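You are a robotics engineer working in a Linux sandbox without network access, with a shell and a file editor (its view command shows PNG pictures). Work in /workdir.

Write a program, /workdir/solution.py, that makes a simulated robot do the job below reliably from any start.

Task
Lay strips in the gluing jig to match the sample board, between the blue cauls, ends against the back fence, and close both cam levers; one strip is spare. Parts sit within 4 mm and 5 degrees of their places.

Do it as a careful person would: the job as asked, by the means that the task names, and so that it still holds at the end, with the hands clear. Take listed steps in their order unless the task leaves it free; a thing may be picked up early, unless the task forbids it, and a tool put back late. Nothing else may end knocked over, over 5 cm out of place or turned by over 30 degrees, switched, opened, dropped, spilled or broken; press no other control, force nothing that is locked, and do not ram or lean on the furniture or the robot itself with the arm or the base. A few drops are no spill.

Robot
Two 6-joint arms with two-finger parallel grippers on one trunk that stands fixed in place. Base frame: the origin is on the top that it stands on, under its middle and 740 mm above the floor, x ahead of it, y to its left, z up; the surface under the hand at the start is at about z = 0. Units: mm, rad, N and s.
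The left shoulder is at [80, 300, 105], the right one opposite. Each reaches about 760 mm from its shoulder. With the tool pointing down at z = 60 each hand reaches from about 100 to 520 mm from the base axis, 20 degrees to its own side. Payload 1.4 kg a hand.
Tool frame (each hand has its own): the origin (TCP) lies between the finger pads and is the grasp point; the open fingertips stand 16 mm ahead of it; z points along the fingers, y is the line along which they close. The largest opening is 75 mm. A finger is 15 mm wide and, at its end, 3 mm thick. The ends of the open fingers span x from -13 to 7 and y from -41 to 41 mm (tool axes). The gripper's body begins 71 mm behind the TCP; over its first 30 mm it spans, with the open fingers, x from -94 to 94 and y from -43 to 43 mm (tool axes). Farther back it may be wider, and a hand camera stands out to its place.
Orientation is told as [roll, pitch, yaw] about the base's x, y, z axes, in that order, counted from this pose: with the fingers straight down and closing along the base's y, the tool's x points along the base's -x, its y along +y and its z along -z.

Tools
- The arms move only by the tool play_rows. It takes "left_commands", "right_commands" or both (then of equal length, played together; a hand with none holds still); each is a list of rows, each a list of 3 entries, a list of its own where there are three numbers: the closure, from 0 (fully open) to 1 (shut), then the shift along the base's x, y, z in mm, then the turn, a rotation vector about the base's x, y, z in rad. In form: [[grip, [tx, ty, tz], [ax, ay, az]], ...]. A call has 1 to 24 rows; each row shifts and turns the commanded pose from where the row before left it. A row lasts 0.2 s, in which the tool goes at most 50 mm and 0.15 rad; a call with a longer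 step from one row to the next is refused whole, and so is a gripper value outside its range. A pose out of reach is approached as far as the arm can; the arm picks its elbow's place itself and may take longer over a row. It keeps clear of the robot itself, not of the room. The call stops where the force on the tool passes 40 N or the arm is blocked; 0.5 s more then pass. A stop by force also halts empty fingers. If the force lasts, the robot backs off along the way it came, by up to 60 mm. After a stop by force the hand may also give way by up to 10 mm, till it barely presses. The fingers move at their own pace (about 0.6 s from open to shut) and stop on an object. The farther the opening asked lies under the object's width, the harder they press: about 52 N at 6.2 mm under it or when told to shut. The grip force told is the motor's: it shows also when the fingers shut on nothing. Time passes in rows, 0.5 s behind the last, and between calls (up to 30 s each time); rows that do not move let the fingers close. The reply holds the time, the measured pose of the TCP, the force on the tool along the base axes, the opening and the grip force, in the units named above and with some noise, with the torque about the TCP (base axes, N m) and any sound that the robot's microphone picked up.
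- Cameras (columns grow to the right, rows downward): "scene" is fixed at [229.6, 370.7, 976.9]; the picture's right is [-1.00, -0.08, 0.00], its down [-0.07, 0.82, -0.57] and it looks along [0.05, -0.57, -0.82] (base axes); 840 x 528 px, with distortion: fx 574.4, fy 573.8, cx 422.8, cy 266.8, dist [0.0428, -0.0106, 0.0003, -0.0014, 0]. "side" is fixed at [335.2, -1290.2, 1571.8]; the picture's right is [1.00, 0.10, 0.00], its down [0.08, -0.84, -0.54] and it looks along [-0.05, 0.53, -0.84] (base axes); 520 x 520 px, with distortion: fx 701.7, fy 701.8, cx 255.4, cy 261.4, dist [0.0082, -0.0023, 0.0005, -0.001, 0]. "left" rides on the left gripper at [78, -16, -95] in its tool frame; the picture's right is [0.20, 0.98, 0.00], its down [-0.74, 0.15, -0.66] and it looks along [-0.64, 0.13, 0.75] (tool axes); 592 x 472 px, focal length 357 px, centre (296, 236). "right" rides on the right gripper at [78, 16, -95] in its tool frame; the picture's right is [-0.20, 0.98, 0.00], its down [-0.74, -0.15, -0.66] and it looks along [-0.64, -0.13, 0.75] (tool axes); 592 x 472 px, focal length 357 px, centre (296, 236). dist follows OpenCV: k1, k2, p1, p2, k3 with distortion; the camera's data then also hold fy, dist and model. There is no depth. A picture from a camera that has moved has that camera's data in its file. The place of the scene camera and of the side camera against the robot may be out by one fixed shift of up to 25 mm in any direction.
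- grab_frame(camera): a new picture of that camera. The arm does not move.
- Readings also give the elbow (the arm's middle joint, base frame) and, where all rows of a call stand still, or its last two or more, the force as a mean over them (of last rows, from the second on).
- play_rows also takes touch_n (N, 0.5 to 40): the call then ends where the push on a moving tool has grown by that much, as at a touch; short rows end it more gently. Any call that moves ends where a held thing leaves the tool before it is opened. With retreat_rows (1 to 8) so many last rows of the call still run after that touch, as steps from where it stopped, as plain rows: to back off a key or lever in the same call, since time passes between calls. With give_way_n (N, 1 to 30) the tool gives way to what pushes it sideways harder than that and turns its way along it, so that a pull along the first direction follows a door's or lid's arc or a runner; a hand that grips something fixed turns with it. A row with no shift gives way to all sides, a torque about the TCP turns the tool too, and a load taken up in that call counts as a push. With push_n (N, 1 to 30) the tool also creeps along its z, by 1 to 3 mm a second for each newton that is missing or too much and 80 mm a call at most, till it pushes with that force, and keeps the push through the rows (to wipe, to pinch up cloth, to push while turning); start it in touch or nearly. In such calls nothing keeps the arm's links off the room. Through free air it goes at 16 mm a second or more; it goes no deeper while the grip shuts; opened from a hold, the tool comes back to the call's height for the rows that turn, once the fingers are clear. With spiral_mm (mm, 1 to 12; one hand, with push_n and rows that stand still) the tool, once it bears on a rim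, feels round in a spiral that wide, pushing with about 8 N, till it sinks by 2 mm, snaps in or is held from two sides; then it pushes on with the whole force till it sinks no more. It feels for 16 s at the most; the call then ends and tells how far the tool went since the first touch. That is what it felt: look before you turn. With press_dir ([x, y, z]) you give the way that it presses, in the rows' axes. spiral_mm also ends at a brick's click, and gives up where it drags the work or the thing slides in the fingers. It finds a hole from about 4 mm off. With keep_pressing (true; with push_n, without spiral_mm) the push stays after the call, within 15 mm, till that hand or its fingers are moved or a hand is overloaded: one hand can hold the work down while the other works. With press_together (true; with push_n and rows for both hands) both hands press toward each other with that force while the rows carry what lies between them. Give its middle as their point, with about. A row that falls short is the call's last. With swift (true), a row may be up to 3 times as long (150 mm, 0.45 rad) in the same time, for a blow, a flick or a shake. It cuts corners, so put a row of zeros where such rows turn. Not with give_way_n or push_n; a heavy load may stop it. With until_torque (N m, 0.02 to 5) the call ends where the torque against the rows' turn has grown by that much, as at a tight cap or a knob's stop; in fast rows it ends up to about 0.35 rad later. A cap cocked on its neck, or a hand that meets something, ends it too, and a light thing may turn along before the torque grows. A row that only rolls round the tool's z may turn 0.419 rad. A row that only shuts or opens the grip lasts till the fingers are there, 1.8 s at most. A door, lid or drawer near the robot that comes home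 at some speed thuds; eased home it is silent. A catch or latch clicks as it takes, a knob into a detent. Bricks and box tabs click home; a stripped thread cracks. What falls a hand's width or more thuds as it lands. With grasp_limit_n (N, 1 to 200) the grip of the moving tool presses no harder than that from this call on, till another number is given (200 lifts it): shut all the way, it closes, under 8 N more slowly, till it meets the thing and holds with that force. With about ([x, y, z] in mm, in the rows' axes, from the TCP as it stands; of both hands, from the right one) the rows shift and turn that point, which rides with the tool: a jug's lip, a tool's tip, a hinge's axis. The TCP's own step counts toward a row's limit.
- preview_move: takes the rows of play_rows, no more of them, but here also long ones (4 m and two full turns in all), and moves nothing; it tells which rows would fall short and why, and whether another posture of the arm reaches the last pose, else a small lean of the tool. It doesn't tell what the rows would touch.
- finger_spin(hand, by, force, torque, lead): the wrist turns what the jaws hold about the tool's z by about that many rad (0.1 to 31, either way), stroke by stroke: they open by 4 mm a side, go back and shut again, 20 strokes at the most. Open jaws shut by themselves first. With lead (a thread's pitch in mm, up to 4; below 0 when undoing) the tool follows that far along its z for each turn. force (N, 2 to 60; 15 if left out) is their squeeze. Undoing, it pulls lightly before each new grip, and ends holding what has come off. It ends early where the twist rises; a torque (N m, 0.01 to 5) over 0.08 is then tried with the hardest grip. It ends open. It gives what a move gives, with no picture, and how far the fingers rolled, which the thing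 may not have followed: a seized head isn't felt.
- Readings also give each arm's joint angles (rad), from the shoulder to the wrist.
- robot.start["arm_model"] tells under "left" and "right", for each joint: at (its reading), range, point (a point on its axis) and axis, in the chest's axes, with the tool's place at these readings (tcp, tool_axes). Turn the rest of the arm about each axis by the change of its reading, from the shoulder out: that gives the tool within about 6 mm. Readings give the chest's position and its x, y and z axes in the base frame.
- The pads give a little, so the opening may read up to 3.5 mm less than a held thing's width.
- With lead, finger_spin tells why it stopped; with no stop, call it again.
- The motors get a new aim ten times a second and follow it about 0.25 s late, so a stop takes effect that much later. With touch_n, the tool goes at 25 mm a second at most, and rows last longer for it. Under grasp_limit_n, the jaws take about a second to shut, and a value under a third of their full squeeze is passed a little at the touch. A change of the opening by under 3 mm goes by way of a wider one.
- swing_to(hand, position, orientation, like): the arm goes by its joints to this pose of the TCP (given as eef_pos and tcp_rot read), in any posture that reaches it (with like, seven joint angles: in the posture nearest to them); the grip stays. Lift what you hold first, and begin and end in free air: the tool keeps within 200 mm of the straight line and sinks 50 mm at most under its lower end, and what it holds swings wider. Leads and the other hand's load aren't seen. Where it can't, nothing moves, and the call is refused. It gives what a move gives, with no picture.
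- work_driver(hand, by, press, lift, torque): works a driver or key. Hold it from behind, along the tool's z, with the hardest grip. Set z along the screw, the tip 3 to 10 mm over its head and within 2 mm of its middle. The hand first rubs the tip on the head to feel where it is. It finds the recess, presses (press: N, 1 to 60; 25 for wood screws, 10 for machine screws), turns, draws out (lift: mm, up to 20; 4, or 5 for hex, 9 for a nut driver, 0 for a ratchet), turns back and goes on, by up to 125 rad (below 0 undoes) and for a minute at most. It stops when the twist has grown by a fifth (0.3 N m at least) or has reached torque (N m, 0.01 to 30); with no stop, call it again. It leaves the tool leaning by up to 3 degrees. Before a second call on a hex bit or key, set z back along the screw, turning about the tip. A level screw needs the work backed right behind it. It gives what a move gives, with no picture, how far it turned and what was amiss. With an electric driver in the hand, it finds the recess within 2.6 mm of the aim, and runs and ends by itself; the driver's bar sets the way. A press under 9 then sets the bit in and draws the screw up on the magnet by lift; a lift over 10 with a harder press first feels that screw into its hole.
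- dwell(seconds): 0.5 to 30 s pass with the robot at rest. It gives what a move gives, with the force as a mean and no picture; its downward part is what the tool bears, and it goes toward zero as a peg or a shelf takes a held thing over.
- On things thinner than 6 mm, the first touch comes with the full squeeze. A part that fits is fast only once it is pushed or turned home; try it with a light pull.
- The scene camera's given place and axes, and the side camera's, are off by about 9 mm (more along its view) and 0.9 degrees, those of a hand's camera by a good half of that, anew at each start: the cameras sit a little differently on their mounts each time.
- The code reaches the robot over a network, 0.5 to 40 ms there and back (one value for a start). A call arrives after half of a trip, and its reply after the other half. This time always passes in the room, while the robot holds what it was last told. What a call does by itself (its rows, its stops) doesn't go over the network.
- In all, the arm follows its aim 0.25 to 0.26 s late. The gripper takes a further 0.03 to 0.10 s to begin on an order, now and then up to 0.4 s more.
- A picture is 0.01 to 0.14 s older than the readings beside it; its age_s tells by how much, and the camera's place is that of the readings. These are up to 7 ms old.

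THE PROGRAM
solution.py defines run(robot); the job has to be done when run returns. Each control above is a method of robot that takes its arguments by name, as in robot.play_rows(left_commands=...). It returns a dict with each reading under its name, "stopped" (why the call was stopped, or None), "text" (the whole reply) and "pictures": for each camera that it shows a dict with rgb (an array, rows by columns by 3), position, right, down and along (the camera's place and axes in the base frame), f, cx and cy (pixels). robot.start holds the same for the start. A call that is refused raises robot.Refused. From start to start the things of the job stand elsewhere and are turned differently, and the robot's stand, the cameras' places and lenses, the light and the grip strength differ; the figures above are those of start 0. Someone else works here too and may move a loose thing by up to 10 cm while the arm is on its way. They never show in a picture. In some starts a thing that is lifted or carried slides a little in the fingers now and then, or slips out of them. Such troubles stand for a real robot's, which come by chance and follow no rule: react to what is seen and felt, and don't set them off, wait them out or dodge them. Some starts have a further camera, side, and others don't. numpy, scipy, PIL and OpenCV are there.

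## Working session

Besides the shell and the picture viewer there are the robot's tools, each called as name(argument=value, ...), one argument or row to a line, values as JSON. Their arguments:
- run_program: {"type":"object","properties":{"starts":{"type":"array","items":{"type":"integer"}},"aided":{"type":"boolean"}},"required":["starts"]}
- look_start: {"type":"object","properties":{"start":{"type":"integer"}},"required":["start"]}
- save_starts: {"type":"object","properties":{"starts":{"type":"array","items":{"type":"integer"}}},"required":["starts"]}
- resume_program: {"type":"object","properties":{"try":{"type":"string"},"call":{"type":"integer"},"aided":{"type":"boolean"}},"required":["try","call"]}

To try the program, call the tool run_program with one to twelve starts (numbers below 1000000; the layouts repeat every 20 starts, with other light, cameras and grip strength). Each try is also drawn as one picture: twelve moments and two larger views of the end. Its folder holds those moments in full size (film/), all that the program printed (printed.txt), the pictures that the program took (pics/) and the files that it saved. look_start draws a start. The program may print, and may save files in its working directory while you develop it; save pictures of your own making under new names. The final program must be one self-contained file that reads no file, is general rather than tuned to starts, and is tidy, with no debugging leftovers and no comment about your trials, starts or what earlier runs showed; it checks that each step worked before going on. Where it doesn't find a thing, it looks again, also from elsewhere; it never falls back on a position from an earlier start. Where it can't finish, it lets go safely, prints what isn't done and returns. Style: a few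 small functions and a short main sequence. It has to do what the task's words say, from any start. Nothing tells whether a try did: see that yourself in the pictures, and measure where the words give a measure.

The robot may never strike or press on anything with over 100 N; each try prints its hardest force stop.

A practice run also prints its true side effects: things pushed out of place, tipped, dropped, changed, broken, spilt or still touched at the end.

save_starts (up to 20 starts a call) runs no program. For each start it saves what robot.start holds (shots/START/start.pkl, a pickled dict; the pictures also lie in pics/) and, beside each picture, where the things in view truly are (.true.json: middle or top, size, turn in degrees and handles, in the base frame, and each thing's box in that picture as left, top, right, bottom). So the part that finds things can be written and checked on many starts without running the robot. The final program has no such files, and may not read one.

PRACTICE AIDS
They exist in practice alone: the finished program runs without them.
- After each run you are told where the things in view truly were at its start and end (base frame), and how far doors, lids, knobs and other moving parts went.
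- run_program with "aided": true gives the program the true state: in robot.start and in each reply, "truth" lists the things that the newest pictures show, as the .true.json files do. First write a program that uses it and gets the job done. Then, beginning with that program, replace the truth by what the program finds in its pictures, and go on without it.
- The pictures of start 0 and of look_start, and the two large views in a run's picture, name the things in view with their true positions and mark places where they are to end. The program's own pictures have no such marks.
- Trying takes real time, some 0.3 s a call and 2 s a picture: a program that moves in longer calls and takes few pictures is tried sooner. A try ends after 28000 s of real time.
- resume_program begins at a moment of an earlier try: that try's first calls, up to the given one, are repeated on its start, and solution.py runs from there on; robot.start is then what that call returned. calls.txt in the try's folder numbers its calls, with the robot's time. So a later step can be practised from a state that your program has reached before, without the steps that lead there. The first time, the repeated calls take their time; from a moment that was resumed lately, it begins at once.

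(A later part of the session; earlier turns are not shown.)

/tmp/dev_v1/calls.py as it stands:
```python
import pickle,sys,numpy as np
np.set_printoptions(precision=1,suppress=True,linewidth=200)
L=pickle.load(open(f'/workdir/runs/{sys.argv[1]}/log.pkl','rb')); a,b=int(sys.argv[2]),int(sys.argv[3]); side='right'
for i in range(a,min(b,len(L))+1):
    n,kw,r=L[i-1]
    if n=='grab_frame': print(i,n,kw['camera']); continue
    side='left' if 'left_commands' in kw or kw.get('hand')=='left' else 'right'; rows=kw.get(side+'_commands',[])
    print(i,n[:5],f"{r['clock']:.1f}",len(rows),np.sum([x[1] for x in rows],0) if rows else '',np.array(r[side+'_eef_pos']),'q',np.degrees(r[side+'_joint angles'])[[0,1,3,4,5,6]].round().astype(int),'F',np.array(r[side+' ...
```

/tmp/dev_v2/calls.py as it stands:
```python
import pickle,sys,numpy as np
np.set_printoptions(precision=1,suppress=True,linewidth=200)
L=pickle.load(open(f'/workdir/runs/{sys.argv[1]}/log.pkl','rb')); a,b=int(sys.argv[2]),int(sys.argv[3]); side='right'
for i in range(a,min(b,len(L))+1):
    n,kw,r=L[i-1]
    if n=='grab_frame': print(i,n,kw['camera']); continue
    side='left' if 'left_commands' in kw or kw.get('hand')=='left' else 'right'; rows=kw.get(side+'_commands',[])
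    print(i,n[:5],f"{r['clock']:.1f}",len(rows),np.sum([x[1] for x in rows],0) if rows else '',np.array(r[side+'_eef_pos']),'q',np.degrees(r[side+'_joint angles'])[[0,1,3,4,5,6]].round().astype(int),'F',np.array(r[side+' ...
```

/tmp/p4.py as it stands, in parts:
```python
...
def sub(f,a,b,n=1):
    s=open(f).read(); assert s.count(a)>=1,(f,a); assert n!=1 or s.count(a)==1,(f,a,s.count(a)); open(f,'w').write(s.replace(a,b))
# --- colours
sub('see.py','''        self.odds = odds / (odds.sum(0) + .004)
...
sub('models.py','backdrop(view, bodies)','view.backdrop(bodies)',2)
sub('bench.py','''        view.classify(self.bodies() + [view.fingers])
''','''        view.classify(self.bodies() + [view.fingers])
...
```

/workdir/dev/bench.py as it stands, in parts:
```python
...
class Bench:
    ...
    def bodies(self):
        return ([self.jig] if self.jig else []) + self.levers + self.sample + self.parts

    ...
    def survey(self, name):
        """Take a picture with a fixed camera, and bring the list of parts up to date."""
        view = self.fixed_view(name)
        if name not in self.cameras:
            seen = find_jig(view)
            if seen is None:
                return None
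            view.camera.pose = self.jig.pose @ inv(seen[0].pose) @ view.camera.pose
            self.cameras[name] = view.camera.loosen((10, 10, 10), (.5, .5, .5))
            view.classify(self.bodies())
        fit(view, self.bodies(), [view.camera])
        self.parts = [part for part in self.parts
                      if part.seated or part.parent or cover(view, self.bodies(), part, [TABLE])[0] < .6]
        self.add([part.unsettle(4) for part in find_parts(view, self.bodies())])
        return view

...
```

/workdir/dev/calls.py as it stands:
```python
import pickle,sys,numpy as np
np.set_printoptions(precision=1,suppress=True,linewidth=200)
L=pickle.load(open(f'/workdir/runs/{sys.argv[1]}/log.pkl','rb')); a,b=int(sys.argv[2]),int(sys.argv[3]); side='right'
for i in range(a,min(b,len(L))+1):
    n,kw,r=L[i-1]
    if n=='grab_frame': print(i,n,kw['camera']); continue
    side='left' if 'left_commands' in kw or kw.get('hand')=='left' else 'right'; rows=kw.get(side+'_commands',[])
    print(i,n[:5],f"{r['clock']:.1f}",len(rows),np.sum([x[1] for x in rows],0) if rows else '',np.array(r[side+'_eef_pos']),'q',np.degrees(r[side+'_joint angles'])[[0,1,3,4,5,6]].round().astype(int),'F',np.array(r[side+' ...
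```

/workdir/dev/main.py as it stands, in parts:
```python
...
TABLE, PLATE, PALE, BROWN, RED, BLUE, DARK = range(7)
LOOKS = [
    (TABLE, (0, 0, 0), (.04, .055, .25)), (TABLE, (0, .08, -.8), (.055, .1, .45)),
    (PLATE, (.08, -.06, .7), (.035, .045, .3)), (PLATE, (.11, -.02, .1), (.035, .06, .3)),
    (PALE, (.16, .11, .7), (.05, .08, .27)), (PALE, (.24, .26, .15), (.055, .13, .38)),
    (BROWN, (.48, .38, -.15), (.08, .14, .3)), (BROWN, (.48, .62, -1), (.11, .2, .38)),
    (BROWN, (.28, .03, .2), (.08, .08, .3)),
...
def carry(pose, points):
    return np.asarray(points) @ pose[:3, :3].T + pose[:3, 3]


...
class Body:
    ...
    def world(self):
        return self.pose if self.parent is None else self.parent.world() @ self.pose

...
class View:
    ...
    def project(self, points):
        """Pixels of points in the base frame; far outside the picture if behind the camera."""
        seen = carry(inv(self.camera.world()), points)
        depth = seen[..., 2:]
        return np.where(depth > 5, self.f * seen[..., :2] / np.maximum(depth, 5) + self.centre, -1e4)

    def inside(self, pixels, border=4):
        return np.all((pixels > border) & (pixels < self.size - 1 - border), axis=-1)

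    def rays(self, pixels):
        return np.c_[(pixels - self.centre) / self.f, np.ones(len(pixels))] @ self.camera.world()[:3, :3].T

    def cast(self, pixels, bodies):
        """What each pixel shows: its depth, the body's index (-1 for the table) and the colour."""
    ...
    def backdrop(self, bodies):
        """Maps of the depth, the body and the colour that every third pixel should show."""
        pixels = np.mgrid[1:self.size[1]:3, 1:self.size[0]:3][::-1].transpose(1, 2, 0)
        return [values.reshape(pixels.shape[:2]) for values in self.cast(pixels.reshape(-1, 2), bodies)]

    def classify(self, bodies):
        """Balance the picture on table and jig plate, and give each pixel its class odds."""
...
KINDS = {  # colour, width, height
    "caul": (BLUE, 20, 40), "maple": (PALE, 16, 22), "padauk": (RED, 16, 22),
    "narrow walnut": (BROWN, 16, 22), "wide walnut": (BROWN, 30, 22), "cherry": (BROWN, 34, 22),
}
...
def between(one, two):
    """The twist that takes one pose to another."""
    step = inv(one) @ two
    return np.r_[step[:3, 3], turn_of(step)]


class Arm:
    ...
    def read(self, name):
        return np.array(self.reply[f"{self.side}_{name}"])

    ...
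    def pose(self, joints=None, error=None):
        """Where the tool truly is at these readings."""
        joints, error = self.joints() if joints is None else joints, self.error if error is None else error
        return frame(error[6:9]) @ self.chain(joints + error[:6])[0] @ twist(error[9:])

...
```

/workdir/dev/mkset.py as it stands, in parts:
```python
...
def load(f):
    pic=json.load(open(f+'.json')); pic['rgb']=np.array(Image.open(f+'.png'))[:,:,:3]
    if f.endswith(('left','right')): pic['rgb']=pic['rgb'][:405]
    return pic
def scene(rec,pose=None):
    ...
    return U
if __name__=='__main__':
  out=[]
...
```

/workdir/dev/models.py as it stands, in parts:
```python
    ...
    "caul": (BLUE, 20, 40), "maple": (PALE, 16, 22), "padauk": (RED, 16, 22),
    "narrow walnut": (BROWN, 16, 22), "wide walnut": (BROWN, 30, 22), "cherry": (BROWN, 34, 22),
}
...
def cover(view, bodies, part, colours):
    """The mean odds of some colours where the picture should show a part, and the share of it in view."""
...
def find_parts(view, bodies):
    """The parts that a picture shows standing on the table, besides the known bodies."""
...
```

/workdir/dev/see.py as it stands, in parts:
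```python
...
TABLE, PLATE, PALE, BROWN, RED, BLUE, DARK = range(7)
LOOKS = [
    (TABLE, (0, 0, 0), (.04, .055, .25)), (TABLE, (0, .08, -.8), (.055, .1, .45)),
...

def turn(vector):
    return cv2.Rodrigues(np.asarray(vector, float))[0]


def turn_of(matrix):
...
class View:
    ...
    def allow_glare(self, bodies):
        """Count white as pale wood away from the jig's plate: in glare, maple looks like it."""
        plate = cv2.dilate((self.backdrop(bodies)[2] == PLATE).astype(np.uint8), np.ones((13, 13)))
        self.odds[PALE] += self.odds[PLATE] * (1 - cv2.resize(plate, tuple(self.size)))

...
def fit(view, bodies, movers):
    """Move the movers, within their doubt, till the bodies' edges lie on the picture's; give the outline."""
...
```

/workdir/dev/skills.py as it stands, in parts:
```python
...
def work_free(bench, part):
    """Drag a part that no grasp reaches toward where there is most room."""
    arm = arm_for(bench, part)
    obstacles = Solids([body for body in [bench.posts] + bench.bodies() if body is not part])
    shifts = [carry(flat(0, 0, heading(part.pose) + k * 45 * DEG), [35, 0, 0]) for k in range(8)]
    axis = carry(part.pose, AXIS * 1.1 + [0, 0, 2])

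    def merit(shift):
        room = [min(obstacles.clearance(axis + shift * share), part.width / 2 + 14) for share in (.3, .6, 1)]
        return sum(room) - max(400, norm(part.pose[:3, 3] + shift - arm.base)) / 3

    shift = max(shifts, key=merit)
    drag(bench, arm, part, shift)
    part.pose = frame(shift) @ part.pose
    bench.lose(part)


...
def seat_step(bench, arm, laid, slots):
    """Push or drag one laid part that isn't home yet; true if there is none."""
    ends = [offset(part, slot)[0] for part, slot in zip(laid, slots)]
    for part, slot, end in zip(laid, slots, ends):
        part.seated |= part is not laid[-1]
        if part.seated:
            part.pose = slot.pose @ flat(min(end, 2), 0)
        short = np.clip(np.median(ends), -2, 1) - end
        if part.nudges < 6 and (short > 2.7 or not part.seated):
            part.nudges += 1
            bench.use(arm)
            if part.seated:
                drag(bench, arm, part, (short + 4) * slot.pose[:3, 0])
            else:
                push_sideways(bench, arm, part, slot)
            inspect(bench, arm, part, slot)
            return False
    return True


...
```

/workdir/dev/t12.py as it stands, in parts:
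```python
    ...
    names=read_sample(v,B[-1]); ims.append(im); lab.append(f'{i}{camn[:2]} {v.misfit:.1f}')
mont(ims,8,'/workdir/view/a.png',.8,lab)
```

```bash
cd /workdir/dev && python3 calls.py 020_start3 46 97 | cut -c1-150
```

```text
46 grab_frame right
47 play_ 108.4 14 [-20.8  16.7 -22.7] [323.5 -52.5 102.4] q [40 29 74 78 91 34] F [-1  0  2] 0.0 
48 grab_frame right
49 play_ 111.0 4 [ -0.2  -1.2 -30.4] [324.8 -53.2  72.3] q [39 29 80 72 91 36] F [0 0 2] 0.0 
50 play_ 111.9 2 [ -0.7  -2.3 -12.2] [323.8 -54.   67.2] q [39 29 81 71 91 36] F [ 4  2 12] 0.0 
51 play_ 113.3 4 [ 8.   0.  -0.2] [324.2 -54.4  67.2] q [39 30 81 71 90 35] F [-5 -2  6] 0.0 
52 play_ 114.6 4 [ 7.9 -0.2 -0.3] [325.5 -54.8  67.4] q [39 31 79 73 89 34] F [-6 -2  6] 0.0 
53 play_ 116.0 4 [ 7.9 -0.3 -0.4] [328.3 -55.1  67.6] q [38 32 77 74 89 34] F [-7 -1  6] 0.0 
54 play_ 117.3 4 [ 7.9 -0.4 -0.4] [337.3 -56.9  67.6] q [37 34 74 75 89 33] F [-6 -2  4] 0.0 
55 play_ 118.7 4 [ 7.9 -0.3 -0.4] [343.7 -57.4  67.4] q [36 35 72 76 89 32] F [-7 -2  5] 0.0 
56 play_ 120.0 4 [ 7.9 -0.4 -0.4] [350.4 -57.7  67.6] q [36 37 69 78 89 31] F [-7 -3  5] 0.0 
57 swing 120.8 0  [349.1 -57.   68.7] q [36 37 69 78 89 31] F [1 0 1] 0.0 
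58 play_ 122.4 5 [-0.6 -0.5 53.5] [348.8 -57.4 105.3] q [36 36 61 85 89 31] F [ 0  2 -2] 0.0 
59 play_ 126.7 17 [ -2.3 -13.4   6.6] [346.4 -71.6 121.8] q [ 44  28  71  82  91 -49] F [5 4 2] 0.0 
60 grab_frame right
61 play_ 133.1 14 [-14.   16.7 -33.4] [331.  -52.3 103.8] q [39 30 71 79 91 34] F [0 0 1] 0.0 
62 grab_frame right
63 play_ 136.0 4 [ -1.7   0.7 -31.7] [330.8 -53.2  73. ] q [39 30 78 72 91 36] F [0 0 2] 0.0 
64 play_ 136.9 2 [ -0.2  -2.6 -12.9] [330.6 -54.   67.4] q [39 30 79 71 91 35] F [ 3  2 11] 0.0 
65 play_ 138.3 4 [ 8.   0.  -0.2] [331.3 -54.3  67. ] q [38 30 79 71 90 35] F [-4 -3  6] 0.0 
66 play_ 139.6 4 [ 7.9 -0.2 -0.4] [332.2 -54.8  67.3] q [38 32 77 73 89 34] F [-6 -3  5] 0.0 
67 play_ 141.0 4 [ 7.9 -0.3 -0.4] [335.4 -55.1  67.5] q [37 33 75 74 89 33] F [-7 -2  5] 0.0 
68 play_ 142.3 4 [ 7.9 -0.4 -0.4] [341.8 -55.5  67.3] q [37 35 72 76 89 33] F [-8 -2  4] 0.0 
69 play_ 143.7 4 [ 7.9 -0.4 -0.4] [350.5 -56.4  67.7] q [36 37 70 77 89 32] F [-7 -3  5] 0.0 
70 swing 144.4 0  [349.1 -55.9  68.4] q [36 36 70 77 88 32] F [0 0 2] 0.0 
71 play_ 146.0 5 [-0.8 -0.6 53.8] [348.7 -56.3 106.1] q [36 36 61 85 88 32] F [ 0  0 -3] 0.0 
72 play_ 150.3 17 [ -3.  -14.5   5.3] [346.1 -70.6 120. ] q [ 44  28  70  82  91 -49] F [5 4 2] 0.0 
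73 grab_frame right
74 play_ 156.2 16 [-12.5  15.9 -35.8] [332.2 -53.2 101.8] q [39 30 72 79 91 33] F [0 0 2] 0.0 
75 grab_frame right
76 play_ 159.0 4 [  0.2  -1.8 -30.4] [332.8 -53.6  71.5] q [39 31 78 73 91 35] F [0 2 1] 0.0 
77 play_ 159.9 2 [  0.   -2.3 -11.5] [332.1 -54.2  67.4] q [39 30 79 71 91 35] F [ 3  2 12] 0.0 
78 play_ 161.3 4 [ 8.  -0.  -0.2] [332.7 -54.7  67.2] q [38 31 79 71 90 35] F [-4 -2  6] 0.0 
79 play_ 162.6 4 [ 7.9 -0.2 -0.4] [333.8 -54.7  67.2] q [38 32 77 73 89 34] F [-8 -2  6] 0.0 
80 play_ 164.0 4 [ 7.9 -0.3 -0.4] [338.6 -56.2  67.5] q [37 34 75 74 89 33] F [-8 -2  5] 0.0 
81 play_ 165.3 4 [ 7.9 -0.4 -0.4] [345.5 -57.4  67.4] q [36 35 72 76 89 33] F [-7 -2  5] 0.0 
82 swing 166.1 0  [343.7 -56.8  68.4] q [36 35 72 76 89 33] F [ 0 -1  3] 0.0 
83 play_ 167.7 5 [-0.  -0.  54.1] [345.  -56.2 108.7] q [36 35 63 85 89 33] F [-1 -1 -2] 0.0 
84 play_ 171.9 17 [  2.5 -14.3   2.9] [347.6 -71.4 118.1] q [ 44  28  70  82  91 -49] F [4 2 2] 0.0 
85 grab_frame right
86 play_ 177.6 16 [-11.7  15.7 -33.6] [333.6 -53.8 100.2] q [39 31 71 79 91 33] F [-2  0  2] 0.0 
87 grab_frame right
88 play_ 180.3 4 [ -1.3   0.7 -27.5] [334.  -55.2  71.7] q [38 31 78 73 91 35] F [1 2 1] 0.0 
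89 play_ 181.3 2 [  0.4  -1.3 -12.3] [334.4 -55.3  67.5] q [38 31 79 71 91 35] F [3 2 8] 0.0 
90 play_ 182.6 4 [ 8.   0.  -0.3] [335.  -55.8  67.1] q [38 31 78 72 90 34] F [-5 -3  6] 0.0 
91 play_ 184.0 4 [ 7.9 -0.2 -0.4] [336.  -56.1  67.4] q [37 33 76 74 89 33] F [-6 -3  4] 0.0 
92 play_ 185.3 4 [ 7.9 -0.3 -0.4] [340.2 -56.4  67.4] q [37 34 73 76 89 33] F [-8 -2  5] 0.0 
93 play_ 186.7 4 [ 7.9 -0.3 -0.4] [345.9 -56.5  67.5] q [36 36 71 76 89 32] F [-8 -2  5] 0.0 
94 swing 187.4 0  [344.4 -55.8  68.6] q [36 36 71 77 88 32] F [0 0 2] 0.0 
95 play_ 189.0 5 [-0.7 -0.5 53.8] [343.9 -55.1 106.9] q [36 36 63 85 88 32] F [ 1  1 -1] 0.0 
96 play_ 193.2 17 [  2.4 -14.7   2.8] [347.  -70.  118.4] q [ 44  29  70  82  91 -49] F [5 4 2] 0.0 
97 grab_frame right
```

```bash
cd /workdir/dev && sed -i 's/drag(bench, arm, part, (short + 4) \* slot.pose\[:3, 0\])/drag(bench, arm, part, (short + 25) * slot.pose[:3, 0])/; s/heading(part.pose) + k \* 45 \* DEG), \[35, 0, 0\])/heading(part.pose) + k * 45 * DEG), [50, 0, 0])/' skills.py && grep -n "short + 25\|\[50, 0, 0\]" skills.py; sleep 540; cat /tmp/runs.txt
```

```text
278:    shifts = [carry(flat(0, 0, heading(part.pose) + k * 45 * DEG), [50, 0, 0]) for k in range(8)]
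413:                drag(bench, arm, part, (short + 25) * slot.pose[:3, 0])
/workdir/runs/016_start0 25 [0.4 0.7 0.7]
/workdir/runs/016_start1 38 [0.6 0.7 0.7]
/workdir/runs/016_start2 33 [0.5 0.5 0.6]
/workdir/runs/016_start6 47 [0.6 0.6 0.7]
/workdir/runs/018_start0 32 [0.7 0.7 0.8]
/workdir/runs/018_start16 33 [0.6 0.7 0.8]
/workdir/runs/018_start2 18 [0.5 0.6 0.7]
/workdir/runs/018_start3 24 [0.7 0.7 0.7]
/workdir/runs/018_start6 34 [0.6 0.6 0.8]
/workdir/runs/018_start8 33 [0.6 0.6 0.8]
/workdir/runs/019_start1 48 [0.6 0.7 0.7]
/workdir/runs/019_start10 15 [0.6 0.7 0.8]
/workdir/runs/019_start14 27 [0.6 0.7 0.7]
/workdir/runs/019_start16 48 [0.6 0.7 0.7]
/workdir/runs/019_start3 10 [0.7 0.7 0.7]
/workdir/runs/019_start8 36 [0.6 0.6 0.8]
/workdir/runs/020_start1 40 [0.1 0.6 0.7]
```

```bash
cd /workdir/dev && while pgrep -f "mkset.py runs" >/dev/null; do sleep 5; done; tail -3 /tmp/runs.txt; cat > col3.py <<'EOF'
"""samples tones per kind -> col3.pkl"""
from mkset import *
R=pickle.load(open('set_%s.pkl'%sys.argv[1],'rb')); rng=np.random.default_rng(0); out=[]
for k,(rec,n,sh) in enumerate(R):
    if sh<.3: continue
    v,B,P=scene(rec); A=B+P; v.classify(B if not v.hand else A); d,own,col=v.backdrop(A)
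    px=np.mgrid[1:v.size[1]:3,1:v.size[0]:3][::-1].transpose(1,2,0).reshape(-1,2)
    g=(v.camera.world()[:3,3]+v.rays(px)*d.reshape(-1,1)).reshape(*d.shape,3); tone=v.tone[1::3,1::3]; raw=v.raw_tone[1::3,1::3]
    bal=np.median((raw-tone).reshape(-1,3),0); S={}
    def er(m,s): return cv2.erode(m.astype(np.uint8),np.ones((s,s)))>0
    def take(name,m,cnt):
        if m.sum()>=8: t=tone[m]; out.append((rec[0],v.hand,sh,name,bal,t[rng.permutation(len(t))[:cnt]]))
    take('table',er(own==-1,5 if v.hand else 3)&(abs(g[...,0]-400)<210)&(abs(g[...,1])<720),300)
    take('plate',er(col==PLATE,3),100)
    if v.hand: take('dark',er(col==DARK,3),100)
    take('fence',er((own==0)&(col==PALE),3 if v.hand else 2),60)
    for p in P:
        if v.hand: take(p.name,er(own==A.index(p),3)&(d<420),100)
        else:
            pts=carry(p.pose,[(x,y,p.height/2-2) for x in range(-88,89,4) for y in (-p.width/5,0,p.width/5)]); q=v.project(pts); q=q[v.inside(q)]
            q=q[v.cast(q,A)[1]==A.index(p)].round().astype(int)
            if len(q)>60: out.append((rec[0],0,sh,p.name,bal,v.tone[q[:,1],q[:,0]]))
pickle.dump(out,open('col3_%s.pkl'%sys.argv[1],'wb')); print(len(R),len(out))
EOF
(python3 col3.py runs &) ; python3 col3.py shots; while pgrep -f "col3.py runs" >/dev/null; do sleep 3; done
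```

```text
/workdir/runs/020_start14 32 [0.6 0.7 0.7]
/workdir/runs/020_start3 43 [0.6 0.7 0.7]
/workdir/runs/020_start7 48 [0.6 0.6 0.7]
204 2354
664 4606
```

```bash
cd /workdir/dev && cat > col4.py <<'EOF'
from rec import *
np.set_printoptions(precision=2,suppress=True,linewidth=170)
D=pickle.load(open('col3_runs.pkl','rb'))+pickle.load(open('col3_shots.pkl','rb'))
COL={'table':(90,160,90),'plate':(200,200,200),'dark':(90,90,90),'fence':(0,160,200),'maple':(120,230,255),'padauk':(0,0,255),'cherry':(0,140,255),'narrow walnut':(160,60,160),'wide walnut':(160,60,160),'caul':(255,100,0)}
im=np.zeros((640,1500,3),np.uint8)
def P1(t): return int((t[0]+.3)*420),int(600-(t[1]+.35)*380)
def P2(t): return int(750+(t[0]+.3)*420),int(600-(t[2]+1.8)*200)
for f,hand,sh,name,bal,t in D:
    if name in('caul','dark','fence') or sh<.5: continue
    m=np.median(t,0)
    for P in(P1,P2): cv2.circle(im,P(m),2 if hand else 1,COL[name],-1 if hand else 1)
for c,m,s in LOOKS:
    if c in(BLUE,): continue
    cv2.ellipse(im,P1(m),(int(s[0]*420),int(s[1]*380)),0,0,360,(255,255,255)); cv2.ellipse(im,P2(m),(int(s[0]*420),int(s[2]*200)),0,0,360,(255,255,255))
for x in np.arange(-.2,1.41,.2):
    for P in(P1,P2): cv2.putText(im,'%.1f'%x,(P((x,0,0))[0]-10,630),0,.4,(255,255,255))
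for y in np.arange(-.2,1.21,.2): cv2.putText(im,'%.1f'%y,(0,P1((0,y,0))[1]),0,.4,(255,255,255))
for y in np.arange(-1.5,1.21,.5): cv2.putText(im,'%.1f'%y,(750,P2((0,0,y))[1]),0,.4,(255,255,255))
cv2.imwrite('/workdir/view/a.png',im)
EOF
python3 col4.py
```

```text
(no output)
```

View /workdir/view/a.png

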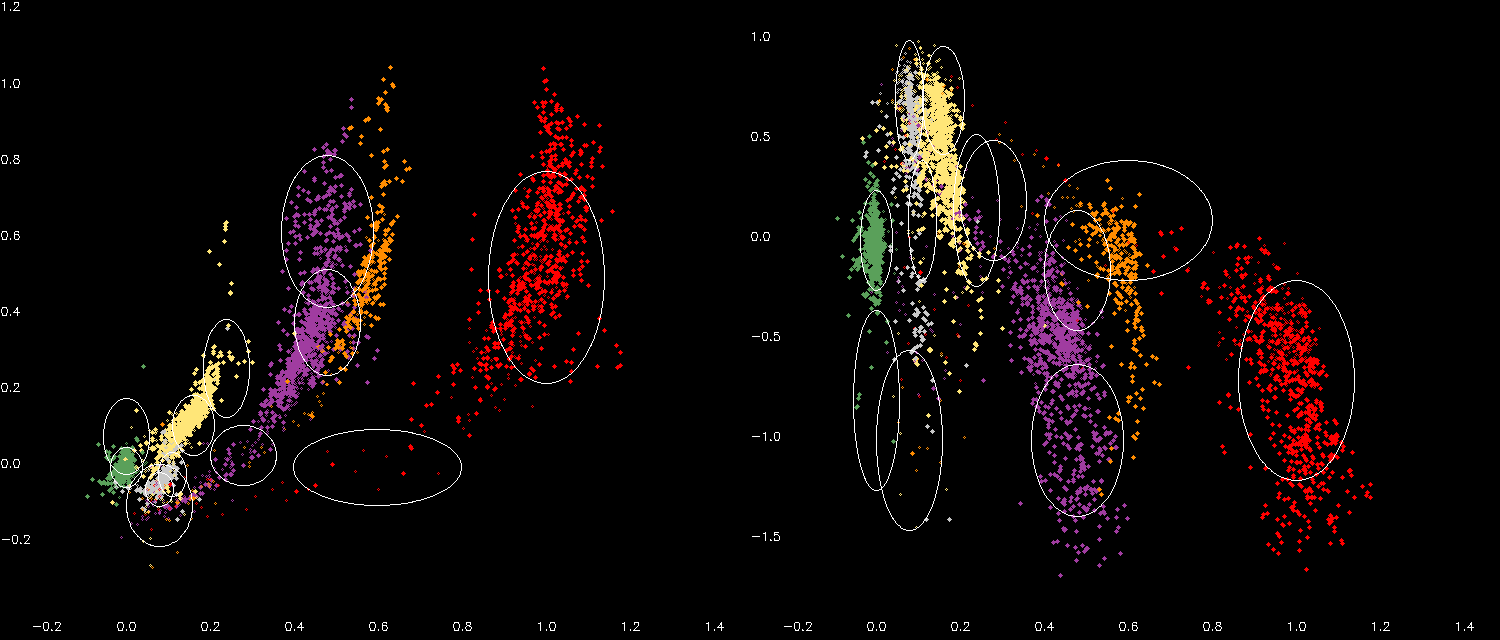

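```bash
cd /workdir/dev && cat > col5.py <<'EOF'
from rec import *
np.set_printoptions(precision=2,suppress=True,linewidth=170)
D=[d for d in pickle.load(open('col3_runs.pkl','rb'))+pickle.load(open('col3_shots.pkl','rb')) if d[2]>.5 or '020_start7' in d[0]]
CL={'table':TABLE,'plate':PLATE,'dark':DARK,'fence':PALE,**{k:v[0] for k,v in KINDS.items()}}
def odds(L,t):
    o=np.zeros((7,len(t)))
    for c,m,s in L: o[c]=np.maximum(o[c],(1+(((t-m)/s)**2).sum(1)/8)**-5)
    return o/(o.sum(0)+.004)
def report(L):
  for hand in(1,0):
    for name in CL:
        X=[d for d in D if d[3]==name and d[1]==hand]
        if not X: continue
        O=np.array([odds(L,d[5]).mean(1) for d in X]); own=O[:,CL[name]]+(O[:,PLATE] if name=='maple' else 0)
        print('HF'[1-hand],name.ljust(14),len(X),np.percentile(own,[.5,2,10,50]),O.mean(0))
NEW = [
    (TABLE, (0, 0, 0), (.04, .055, .25)), (TABLE, (0, .08, -.8), (.055, .1, .45)),
    (PLATE, (.08, -.05, .6), (.035, .045, .3)), (PLATE, (.11, -.02, .1), (.035, .05, .3)),
    (PALE, (.15, .1, .6), (.045, .07, .27)), (PALE, (.19, .18, .2), (.04, .08, .3)), (PALE, (.25, .36, -.1), (.05, .15, .38)),
    (BROWN, (.44, .33, -.35), (.08, .14, .3)), (BROWN, (.49, .64, -1), (.1, .2, .38)),
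    (BROWN, (.28, .04, .05), (.08, .08, .32)), (BROWN, (.57, .52, -.05), (.065, .2, .28)), (BROWN, (.61, .9, -.45), (.07, .17, .4)),
    (RED, (1, .55, -.8), (.13, .28, .5)), (RED, (.84, .22, -.2), (.1, .13, .28)), (RED, (.55, 0, .1), (.14, .08, .3)),
    (BLUE, (-.7, -.55, -.4), (.33, .13, .55)), (BLUE, (-.18, -.35, .4), (.14, .1, .3)),
    (DARK, (.08, -.1, -1), (.08, .11, .45)),
]
if __name__=='__main__': report(LOOKS); print(); report(NEW)
EOF
python3 col5.py
```

```text
H table          741 [0.45 0.55 0.66 0.78] [0.76 0.06 0.01 0.02 0.03 0.02 0.1 ]
H plate          390 [0.   0.1  0.32 0.77] [0.07 0.69 0.06 0.04 0.03 0.01 0.09]
H dark           745 [0.17 0.24 0.48 0.69] [0.1  0.05 0.04 0.08 0.02 0.01 0.67]
H fence          307 [0.24 0.4  0.61 0.77] [0.01 0.02 0.74 0.15 0.04 0.   0.03]
H caul           487 [0.21 0.65 0.91 0.99] [0.   0.   0.   0.   0.   0.96 0.02]
H maple          876 [0.09 0.29 0.61 0.8 ] [0.02 0.08 0.69 0.13 0.04 0.   0.03]
H padauk         607 [0.64 0.66 0.86 0.97] [0.   0.   0.   0.02 0.94 0.   0.01]
H narrow walnut  216 [0.39 0.41 0.5  0.82] [0.01 0.06 0.04 0.78 0.07 0.01 0.02]
H wide walnut    531 [0.37 0.44 0.59 0.85] [0.   0.02 0.07 0.81 0.08 0.   0.01]
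H cherry         249 [0.34 0.52 0.69 0.84] [0.   0.01 0.01 0.82 0.14 0.   0.01]
F table          120 [0.37 0.42 0.5  0.61] [0.6  0.13 0.02 0.03 0.03 0.02 0.15]
F plate          120 [0.61 0.65 0.73 0.87] [0.02 0.84 0.07 0.02 0.02 0.01 0.02]
F fence          120 [0.21 0.31 0.54 0.78] [0.01 0.05 0.73 0.15 0.03 0.   0.03]
F caul           240 [0.27 0.33 0.61 0.99] [0.01 0.03 0.   0.   0.   0.91 0.04]
F maple          480 [0.12 0.41 0.71 0.88] [0.01 0.09 0.75 0.07 0.03 0.   0.04]
F padauk         240 [0.08 0.19 0.53 0.99] [0.01 0.03 0.01 0.02 0.88 0.01 0.04]
F narrow walnut  120 [0.03 0.05 0.4  0.82] [0.01 0.06 0.05 0.74 0.08 0.01 0.04]
F wide walnut    240 [0.03 0.06 0.33 0.85] [0.01 0.06 0.04 0.73 0.07 0.01 0.06]
F cherry         120 [0.01 0.01 0.1  0.76] [0.01 0.1  0.02 0.66 0.1  0.01 0.08]

H table          741 [0.47 0.57 0.67 0.79] [0.77 0.06 0.01 0.02 0.01 0.02 0.1 ]
H plate          390 [0.   0.08 0.3  0.82] [0.07 0.71 0.06 0.04 0.01 0.01 0.09]
H dark           745 [0.18 0.24 0.47 0.69] [0.1  0.05 0.06 0.08 0.01 0.01 0.67]
H fence          307 [0.33 0.47 0.72 0.84] [0.01 0.01 0.81 0.12 0.01 0.   0.03]
H caul           487 [0.21 0.65 0.91 0.99] [0.   0.   0.   0.   0.   0.96 0.02]
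H maple          876 [0.1  0.39 0.72 0.87] [0.02 0.06 0.78 0.1  0.01 0.   0.03]
H padauk         607 [0.62 0.65 0.86 0.98] [0.   0.   0.   0.02 0.95 0.   0.01]
H narrow walnut  216 [0.4  0.42 0.5  0.88] [0.01 0.06 0.03 0.82 0.04 0.01 0.02]
H wide walnut    531 [0.38 0.5  0.75 0.91] [0.   0.02 0.05 0.88 0.03 0.   0.01]
H cherry         249 [0.34 0.65 0.87 0.95] [0.   0.01 0.   0.92 0.05 0.   0.01]
F table          120 [0.38 0.43 0.52 0.62] [0.62 0.13 0.02 0.03 0.01 0.02 0.16]
F plate          120 [0.64 0.69 0.78 0.89] [0.02 0.86 0.06 0.02 0.01 0.01 0.02]
F fence          120 [0.22 0.36 0.61 0.85] [0.01 0.04 0.8  0.11 0.01 0.   0.03]
F caul           240 [0.27 0.33 0.61 0.99] [0.01 0.03 0.   0.   0.   0.91 0.04]
F maple          480 [0.12 0.44 0.74 0.91] [0.01 0.09 0.78 0.05 0.01 0.01 0.04]
F padauk         240 [0.06 0.17 0.51 0.99] [0.01 0.03 0.   0.02 0.87 0.01 0.04]
F narrow walnut  120 [0.02 0.05 0.41 0.92] [0.01 0.06 0.03 0.8  0.04 0.01 0.04]
F wide walnut    240 [0.03 0.06 0.38 0.93] [0.01 0.06 0.03 0.78 0.03 0.01 0.06]
F cherry         120 [0.01 0.01 0.12 0.85] [0.01 0.1  0.02 0.7  0.06 0.01 0.08]
```

```bash
cd /workdir/dev && python3 - <<'EOF'
s=open('see.py').read(); n=open('col5.py').read()
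new=n[n.index('NEW = ['):n.index("if __name__")].replace('NEW','LOOKS')
a=s.index('LOOKS = ['); b=s.index(']\n\n\ndef turn(')+2
open('see.py','w').write(s[:a]+new+s[b:])
exec(open('/tmp/p4.py').read().split('# --- colours')[0])
sub('bench.py','''        fit(view, self.bodies(), [view.camera])
''','''        fit(view, self.bodies(), [view.camera])
        view.allow_glare(self.bodies())
''')
EOF
python3 build.py && cat > t18.py <<'EOF'
from mkset import *
R=[r for r in pickle.load(open('set_shots.pkl','rb')) if r[0][0].endswith(('scene','side'))]; k0=int(sys.argv[1]); tot=Counter()
for rec,n,sh in R[k0::2]:
    v,B,P=scene(rec); v.classify(B); v.allow_glare(B); F=find_parts(v,B); msg=[]; used=[]
    for p in P:
        cov,s=cover(v,B+P,p,[p.colour])
        m=[q for q in F if np.all(abs(between(p.pose,q.pose)[:2])<[60,12])]; used+=m
        if m:
            tot['hit']+=1; e=between(p.pose,m[0].pose)[:2]
            if m[0].name!=p.name: tot['wrong']+=1; msg.append(f'{p.name}!={m[0].name}')
        elif cov>.7 and s>.7: tot['miss']+=1; msg.append(f'miss {p.name}{p.pose[:2,3].round().astype(int)}({cov:.2f})')
    for q in F:
        if q not in used: tot['false']+=1; msg.append(f'FALSE {q.name} {q.pose[:2,3].round().astype(int)}')
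    if msg: print(rec[0].split('/')[3],rec[0][-5:],round(sh,2),*msg,sep=' | ',flush=True)
print(tot)
EOF
(python3 t18.py 0 > /tmp/a0.txt 2>&1 &); timeout 570 python3 t18.py 1 > /tmp/a1.txt 2>&1; sleep 5; cat /tmp/a0.txt /tmp/a1.txt
```

```text
1683 lines
0 | scene | 0.75 | miss maple[ 117 -522](0.91) | FALSE maple [407 220]
1 | scene | 0.74 | miss maple[ 144 -509](0.92)
103 | scene | 0.72 | miss cherry[215 130](0.97)
106 | scene | 0.73 | miss padauk[398 -73](0.99)
107 | scene | 0.75 | cherry!=wide walnut
108 | scene | 0.69 | miss maple[248  19](0.88)
110 | scene | 0.63 | miss maple[335  75](0.85)
112 | scene | 0.74 | miss padauk[ 369 -599](0.98)
115 | scene | 0.69 | miss maple[310  79](0.89) | miss maple[460  45](0.91) | FALSE caul [246 191]
116 | scene | 0.71 | miss maple[186 -66](0.90)
117 | scene | 0.73 | miss narrow walnut[335 -75](0.72)
118 | scene | 0.74 | miss maple[161 -41](0.87) | miss maple[ 500 -107](0.93)
119 | scene | 0.73 | miss padauk[ 379 -107](0.93) | miss caul[ 457 -149](0.85)
120 | scene | 0.76 | miss caul[277  19](0.99) | miss maple[ 117 -522](0.80) | miss caul[ 427 -627](0.99)
123 | scene | 0.7 | miss caul[288 126](0.95) | FALSE wide walnut [393 101]
124 | scene | 0.76 | miss caul[229  46](0.99)
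127 | scene | 0.64 | miss caul[220  68](0.93) | miss maple[294 110](0.91) | miss padauk[ 325 -552](0.97) | cherry!=wide walnut | miss maple[ 106 -575](0.94)
128 | scene | 0.65 | miss maple[248  19](0.94) | miss maple[467  11](0.91) | miss maple[  40 -544](0.94) | miss wide walnut[295  14](0.80) | miss caul[ 350 -616](0.86)
129 | scene | 0.73 | miss wide walnut[393 117](0.82)
13 | scene | 0.73 | miss maple[346  91](0.88) | miss padauk[ 373 -579](0.97) | miss narrow walnut[ 335 -575](0.87)
130 | scene | 0.67 | miss maple[335  75](0.71) | miss maple[604  97](0.87)
131 | scene | 0.77 | miss maple[  65 -512](0.94)
134 | scene | 0.71 | miss maple[113 -24](0.84) | miss maple[407 -18](0.80)
136 | scene | 0.75 | miss maple[ 424 -111](0.87) | miss narrow walnut[335 -75](0.88)
137 | scene | 0.72 | miss maple[151  98](0.93) | miss maple[561 -49](0.88)
138 | scene | 0.71 | miss maple[161 -41](0.90)
16 | scene | 0.66 | miss maple[625 508](0.91) | miss cherry[150 528](0.84)
17 | scene | 0.69 | miss maple[151  98](0.91)
18 | scene | 0.74 | miss caul[242 590](0.74)
3 | scene | 0.74 | narrow walnut!=wide walnut
4 | scene | 0.75 | miss maple[ 243 -591](0.76)
10 | _side | 0.71 | miss padauk[443  67](0.81) | FALSE wide walnut [379  22]
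102 | _side | 0.68 | miss maple[310 213](0.71)
103 | _side | 0.64 | miss maple[601 123](0.71)
104 | _side | 0.75 | miss caul[ 433 -593](0.99)
105 | _side | 0.75 | miss maple[ 135 -542](0.77)
107 | _side | 0.72 | miss maple[ 106 -575](0.93)
109 | _side | 0.69 | miss caul[280 118](0.71) | miss maple[338 131](0.94)
11 | _side | 0.77 | wide walnut!=cherry | miss maple[  65 -512](0.90)
110 | _side | 0.71 | miss maple[335  75](0.82) | miss cherry[142 -23](0.74)
111 | _side | 0.62 | miss caul[242  77](0.99) | miss maple[285  75](0.71) | narrow walnut!=wide walnut
112 | _side | 0.73 | miss padauk[ 369 -599](0.73) | miss maple[442  65](0.92) | miss maple[ 220 -583](0.91)
113 | _side | 0.65 | miss wide walnut[ 279 -585](0.95) | miss maple[346  91](0.94)
114 | _side | 0.67 | miss maple[285 625](0.71) | miss padauk[361 -39](0.91) | miss maple[407 -18](0.90)
116 | _side | 0.72 | miss padauk[385 -81](0.99) | miss maple[ 424 -111](0.73)
117 | _side | 0.77 | miss caul[281 618](0.75)
118 | _side | 0.73 | miss padauk[436 -75](0.75)
12 | _side | 0.62 | miss maple[322  66](0.73)
122 | _side | 0.66 | miss maple[310 213](0.89)
123 | _side | 0.7 | miss cherry[215 130](0.96)
124 | _side | 0.75 | wide walnut!=cherry | cherry!=wide walnut | miss maple[ 243 -591](0.93)
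128 | _side | 0.7 | miss maple[248  19](0.85)
130 | _side | 0.63 | miss maple[335  75](0.87)
133 | _side | 0.74 | miss maple[346  91](0.94)
134 | _side | 0.66 | miss maple[479 573](0.87)
137 | _side | 0.75 | miss maple[344 595](0.72)
138 | _side | 0.77 | miss cherry[130 569](0.87)
139 | _side | 0.74 | wide walnut!=cherry | miss maple[176 -44](0.92)
15 | _side | 0.65 | miss padauk[395  75](0.82)
16 | _side | 0.72 | miss padauk[385 -81](0.96) | miss maple[ 424 -111](0.90)
17 | _side | 0.7 | miss caul[450 -54](0.76)
18 | _side | 0.73 | miss maple[ 500 -107](0.91)
2 | _side | 0.67 | miss maple[310 213](0.80) | miss maple[ 166 -447](0.90)
3 | _side | 0.76 | miss narrow walnut[ 335 -525](0.97)
4 | _side | 0.75 | miss maple[ 243 -591](0.92) | miss narrow walnut[ 335 -575](0.96)
5 | _side | 0.75 | miss maple[ 135 -542](0.91)
7 | _side | 0.72 | miss maple[554  10](0.83)
8 | _side | 0.65 | FALSE wide walnut [291 -51]
9 | _side | 0.68 | miss caul[280 118](0.80) | miss padauk[ 395 -510](0.93) | miss padauk[443 113](0.89) | FALSE maple [340  64]
Counter({'hit': 531, 'miss': 51, 'wrong': 5, 'false': 3})
```

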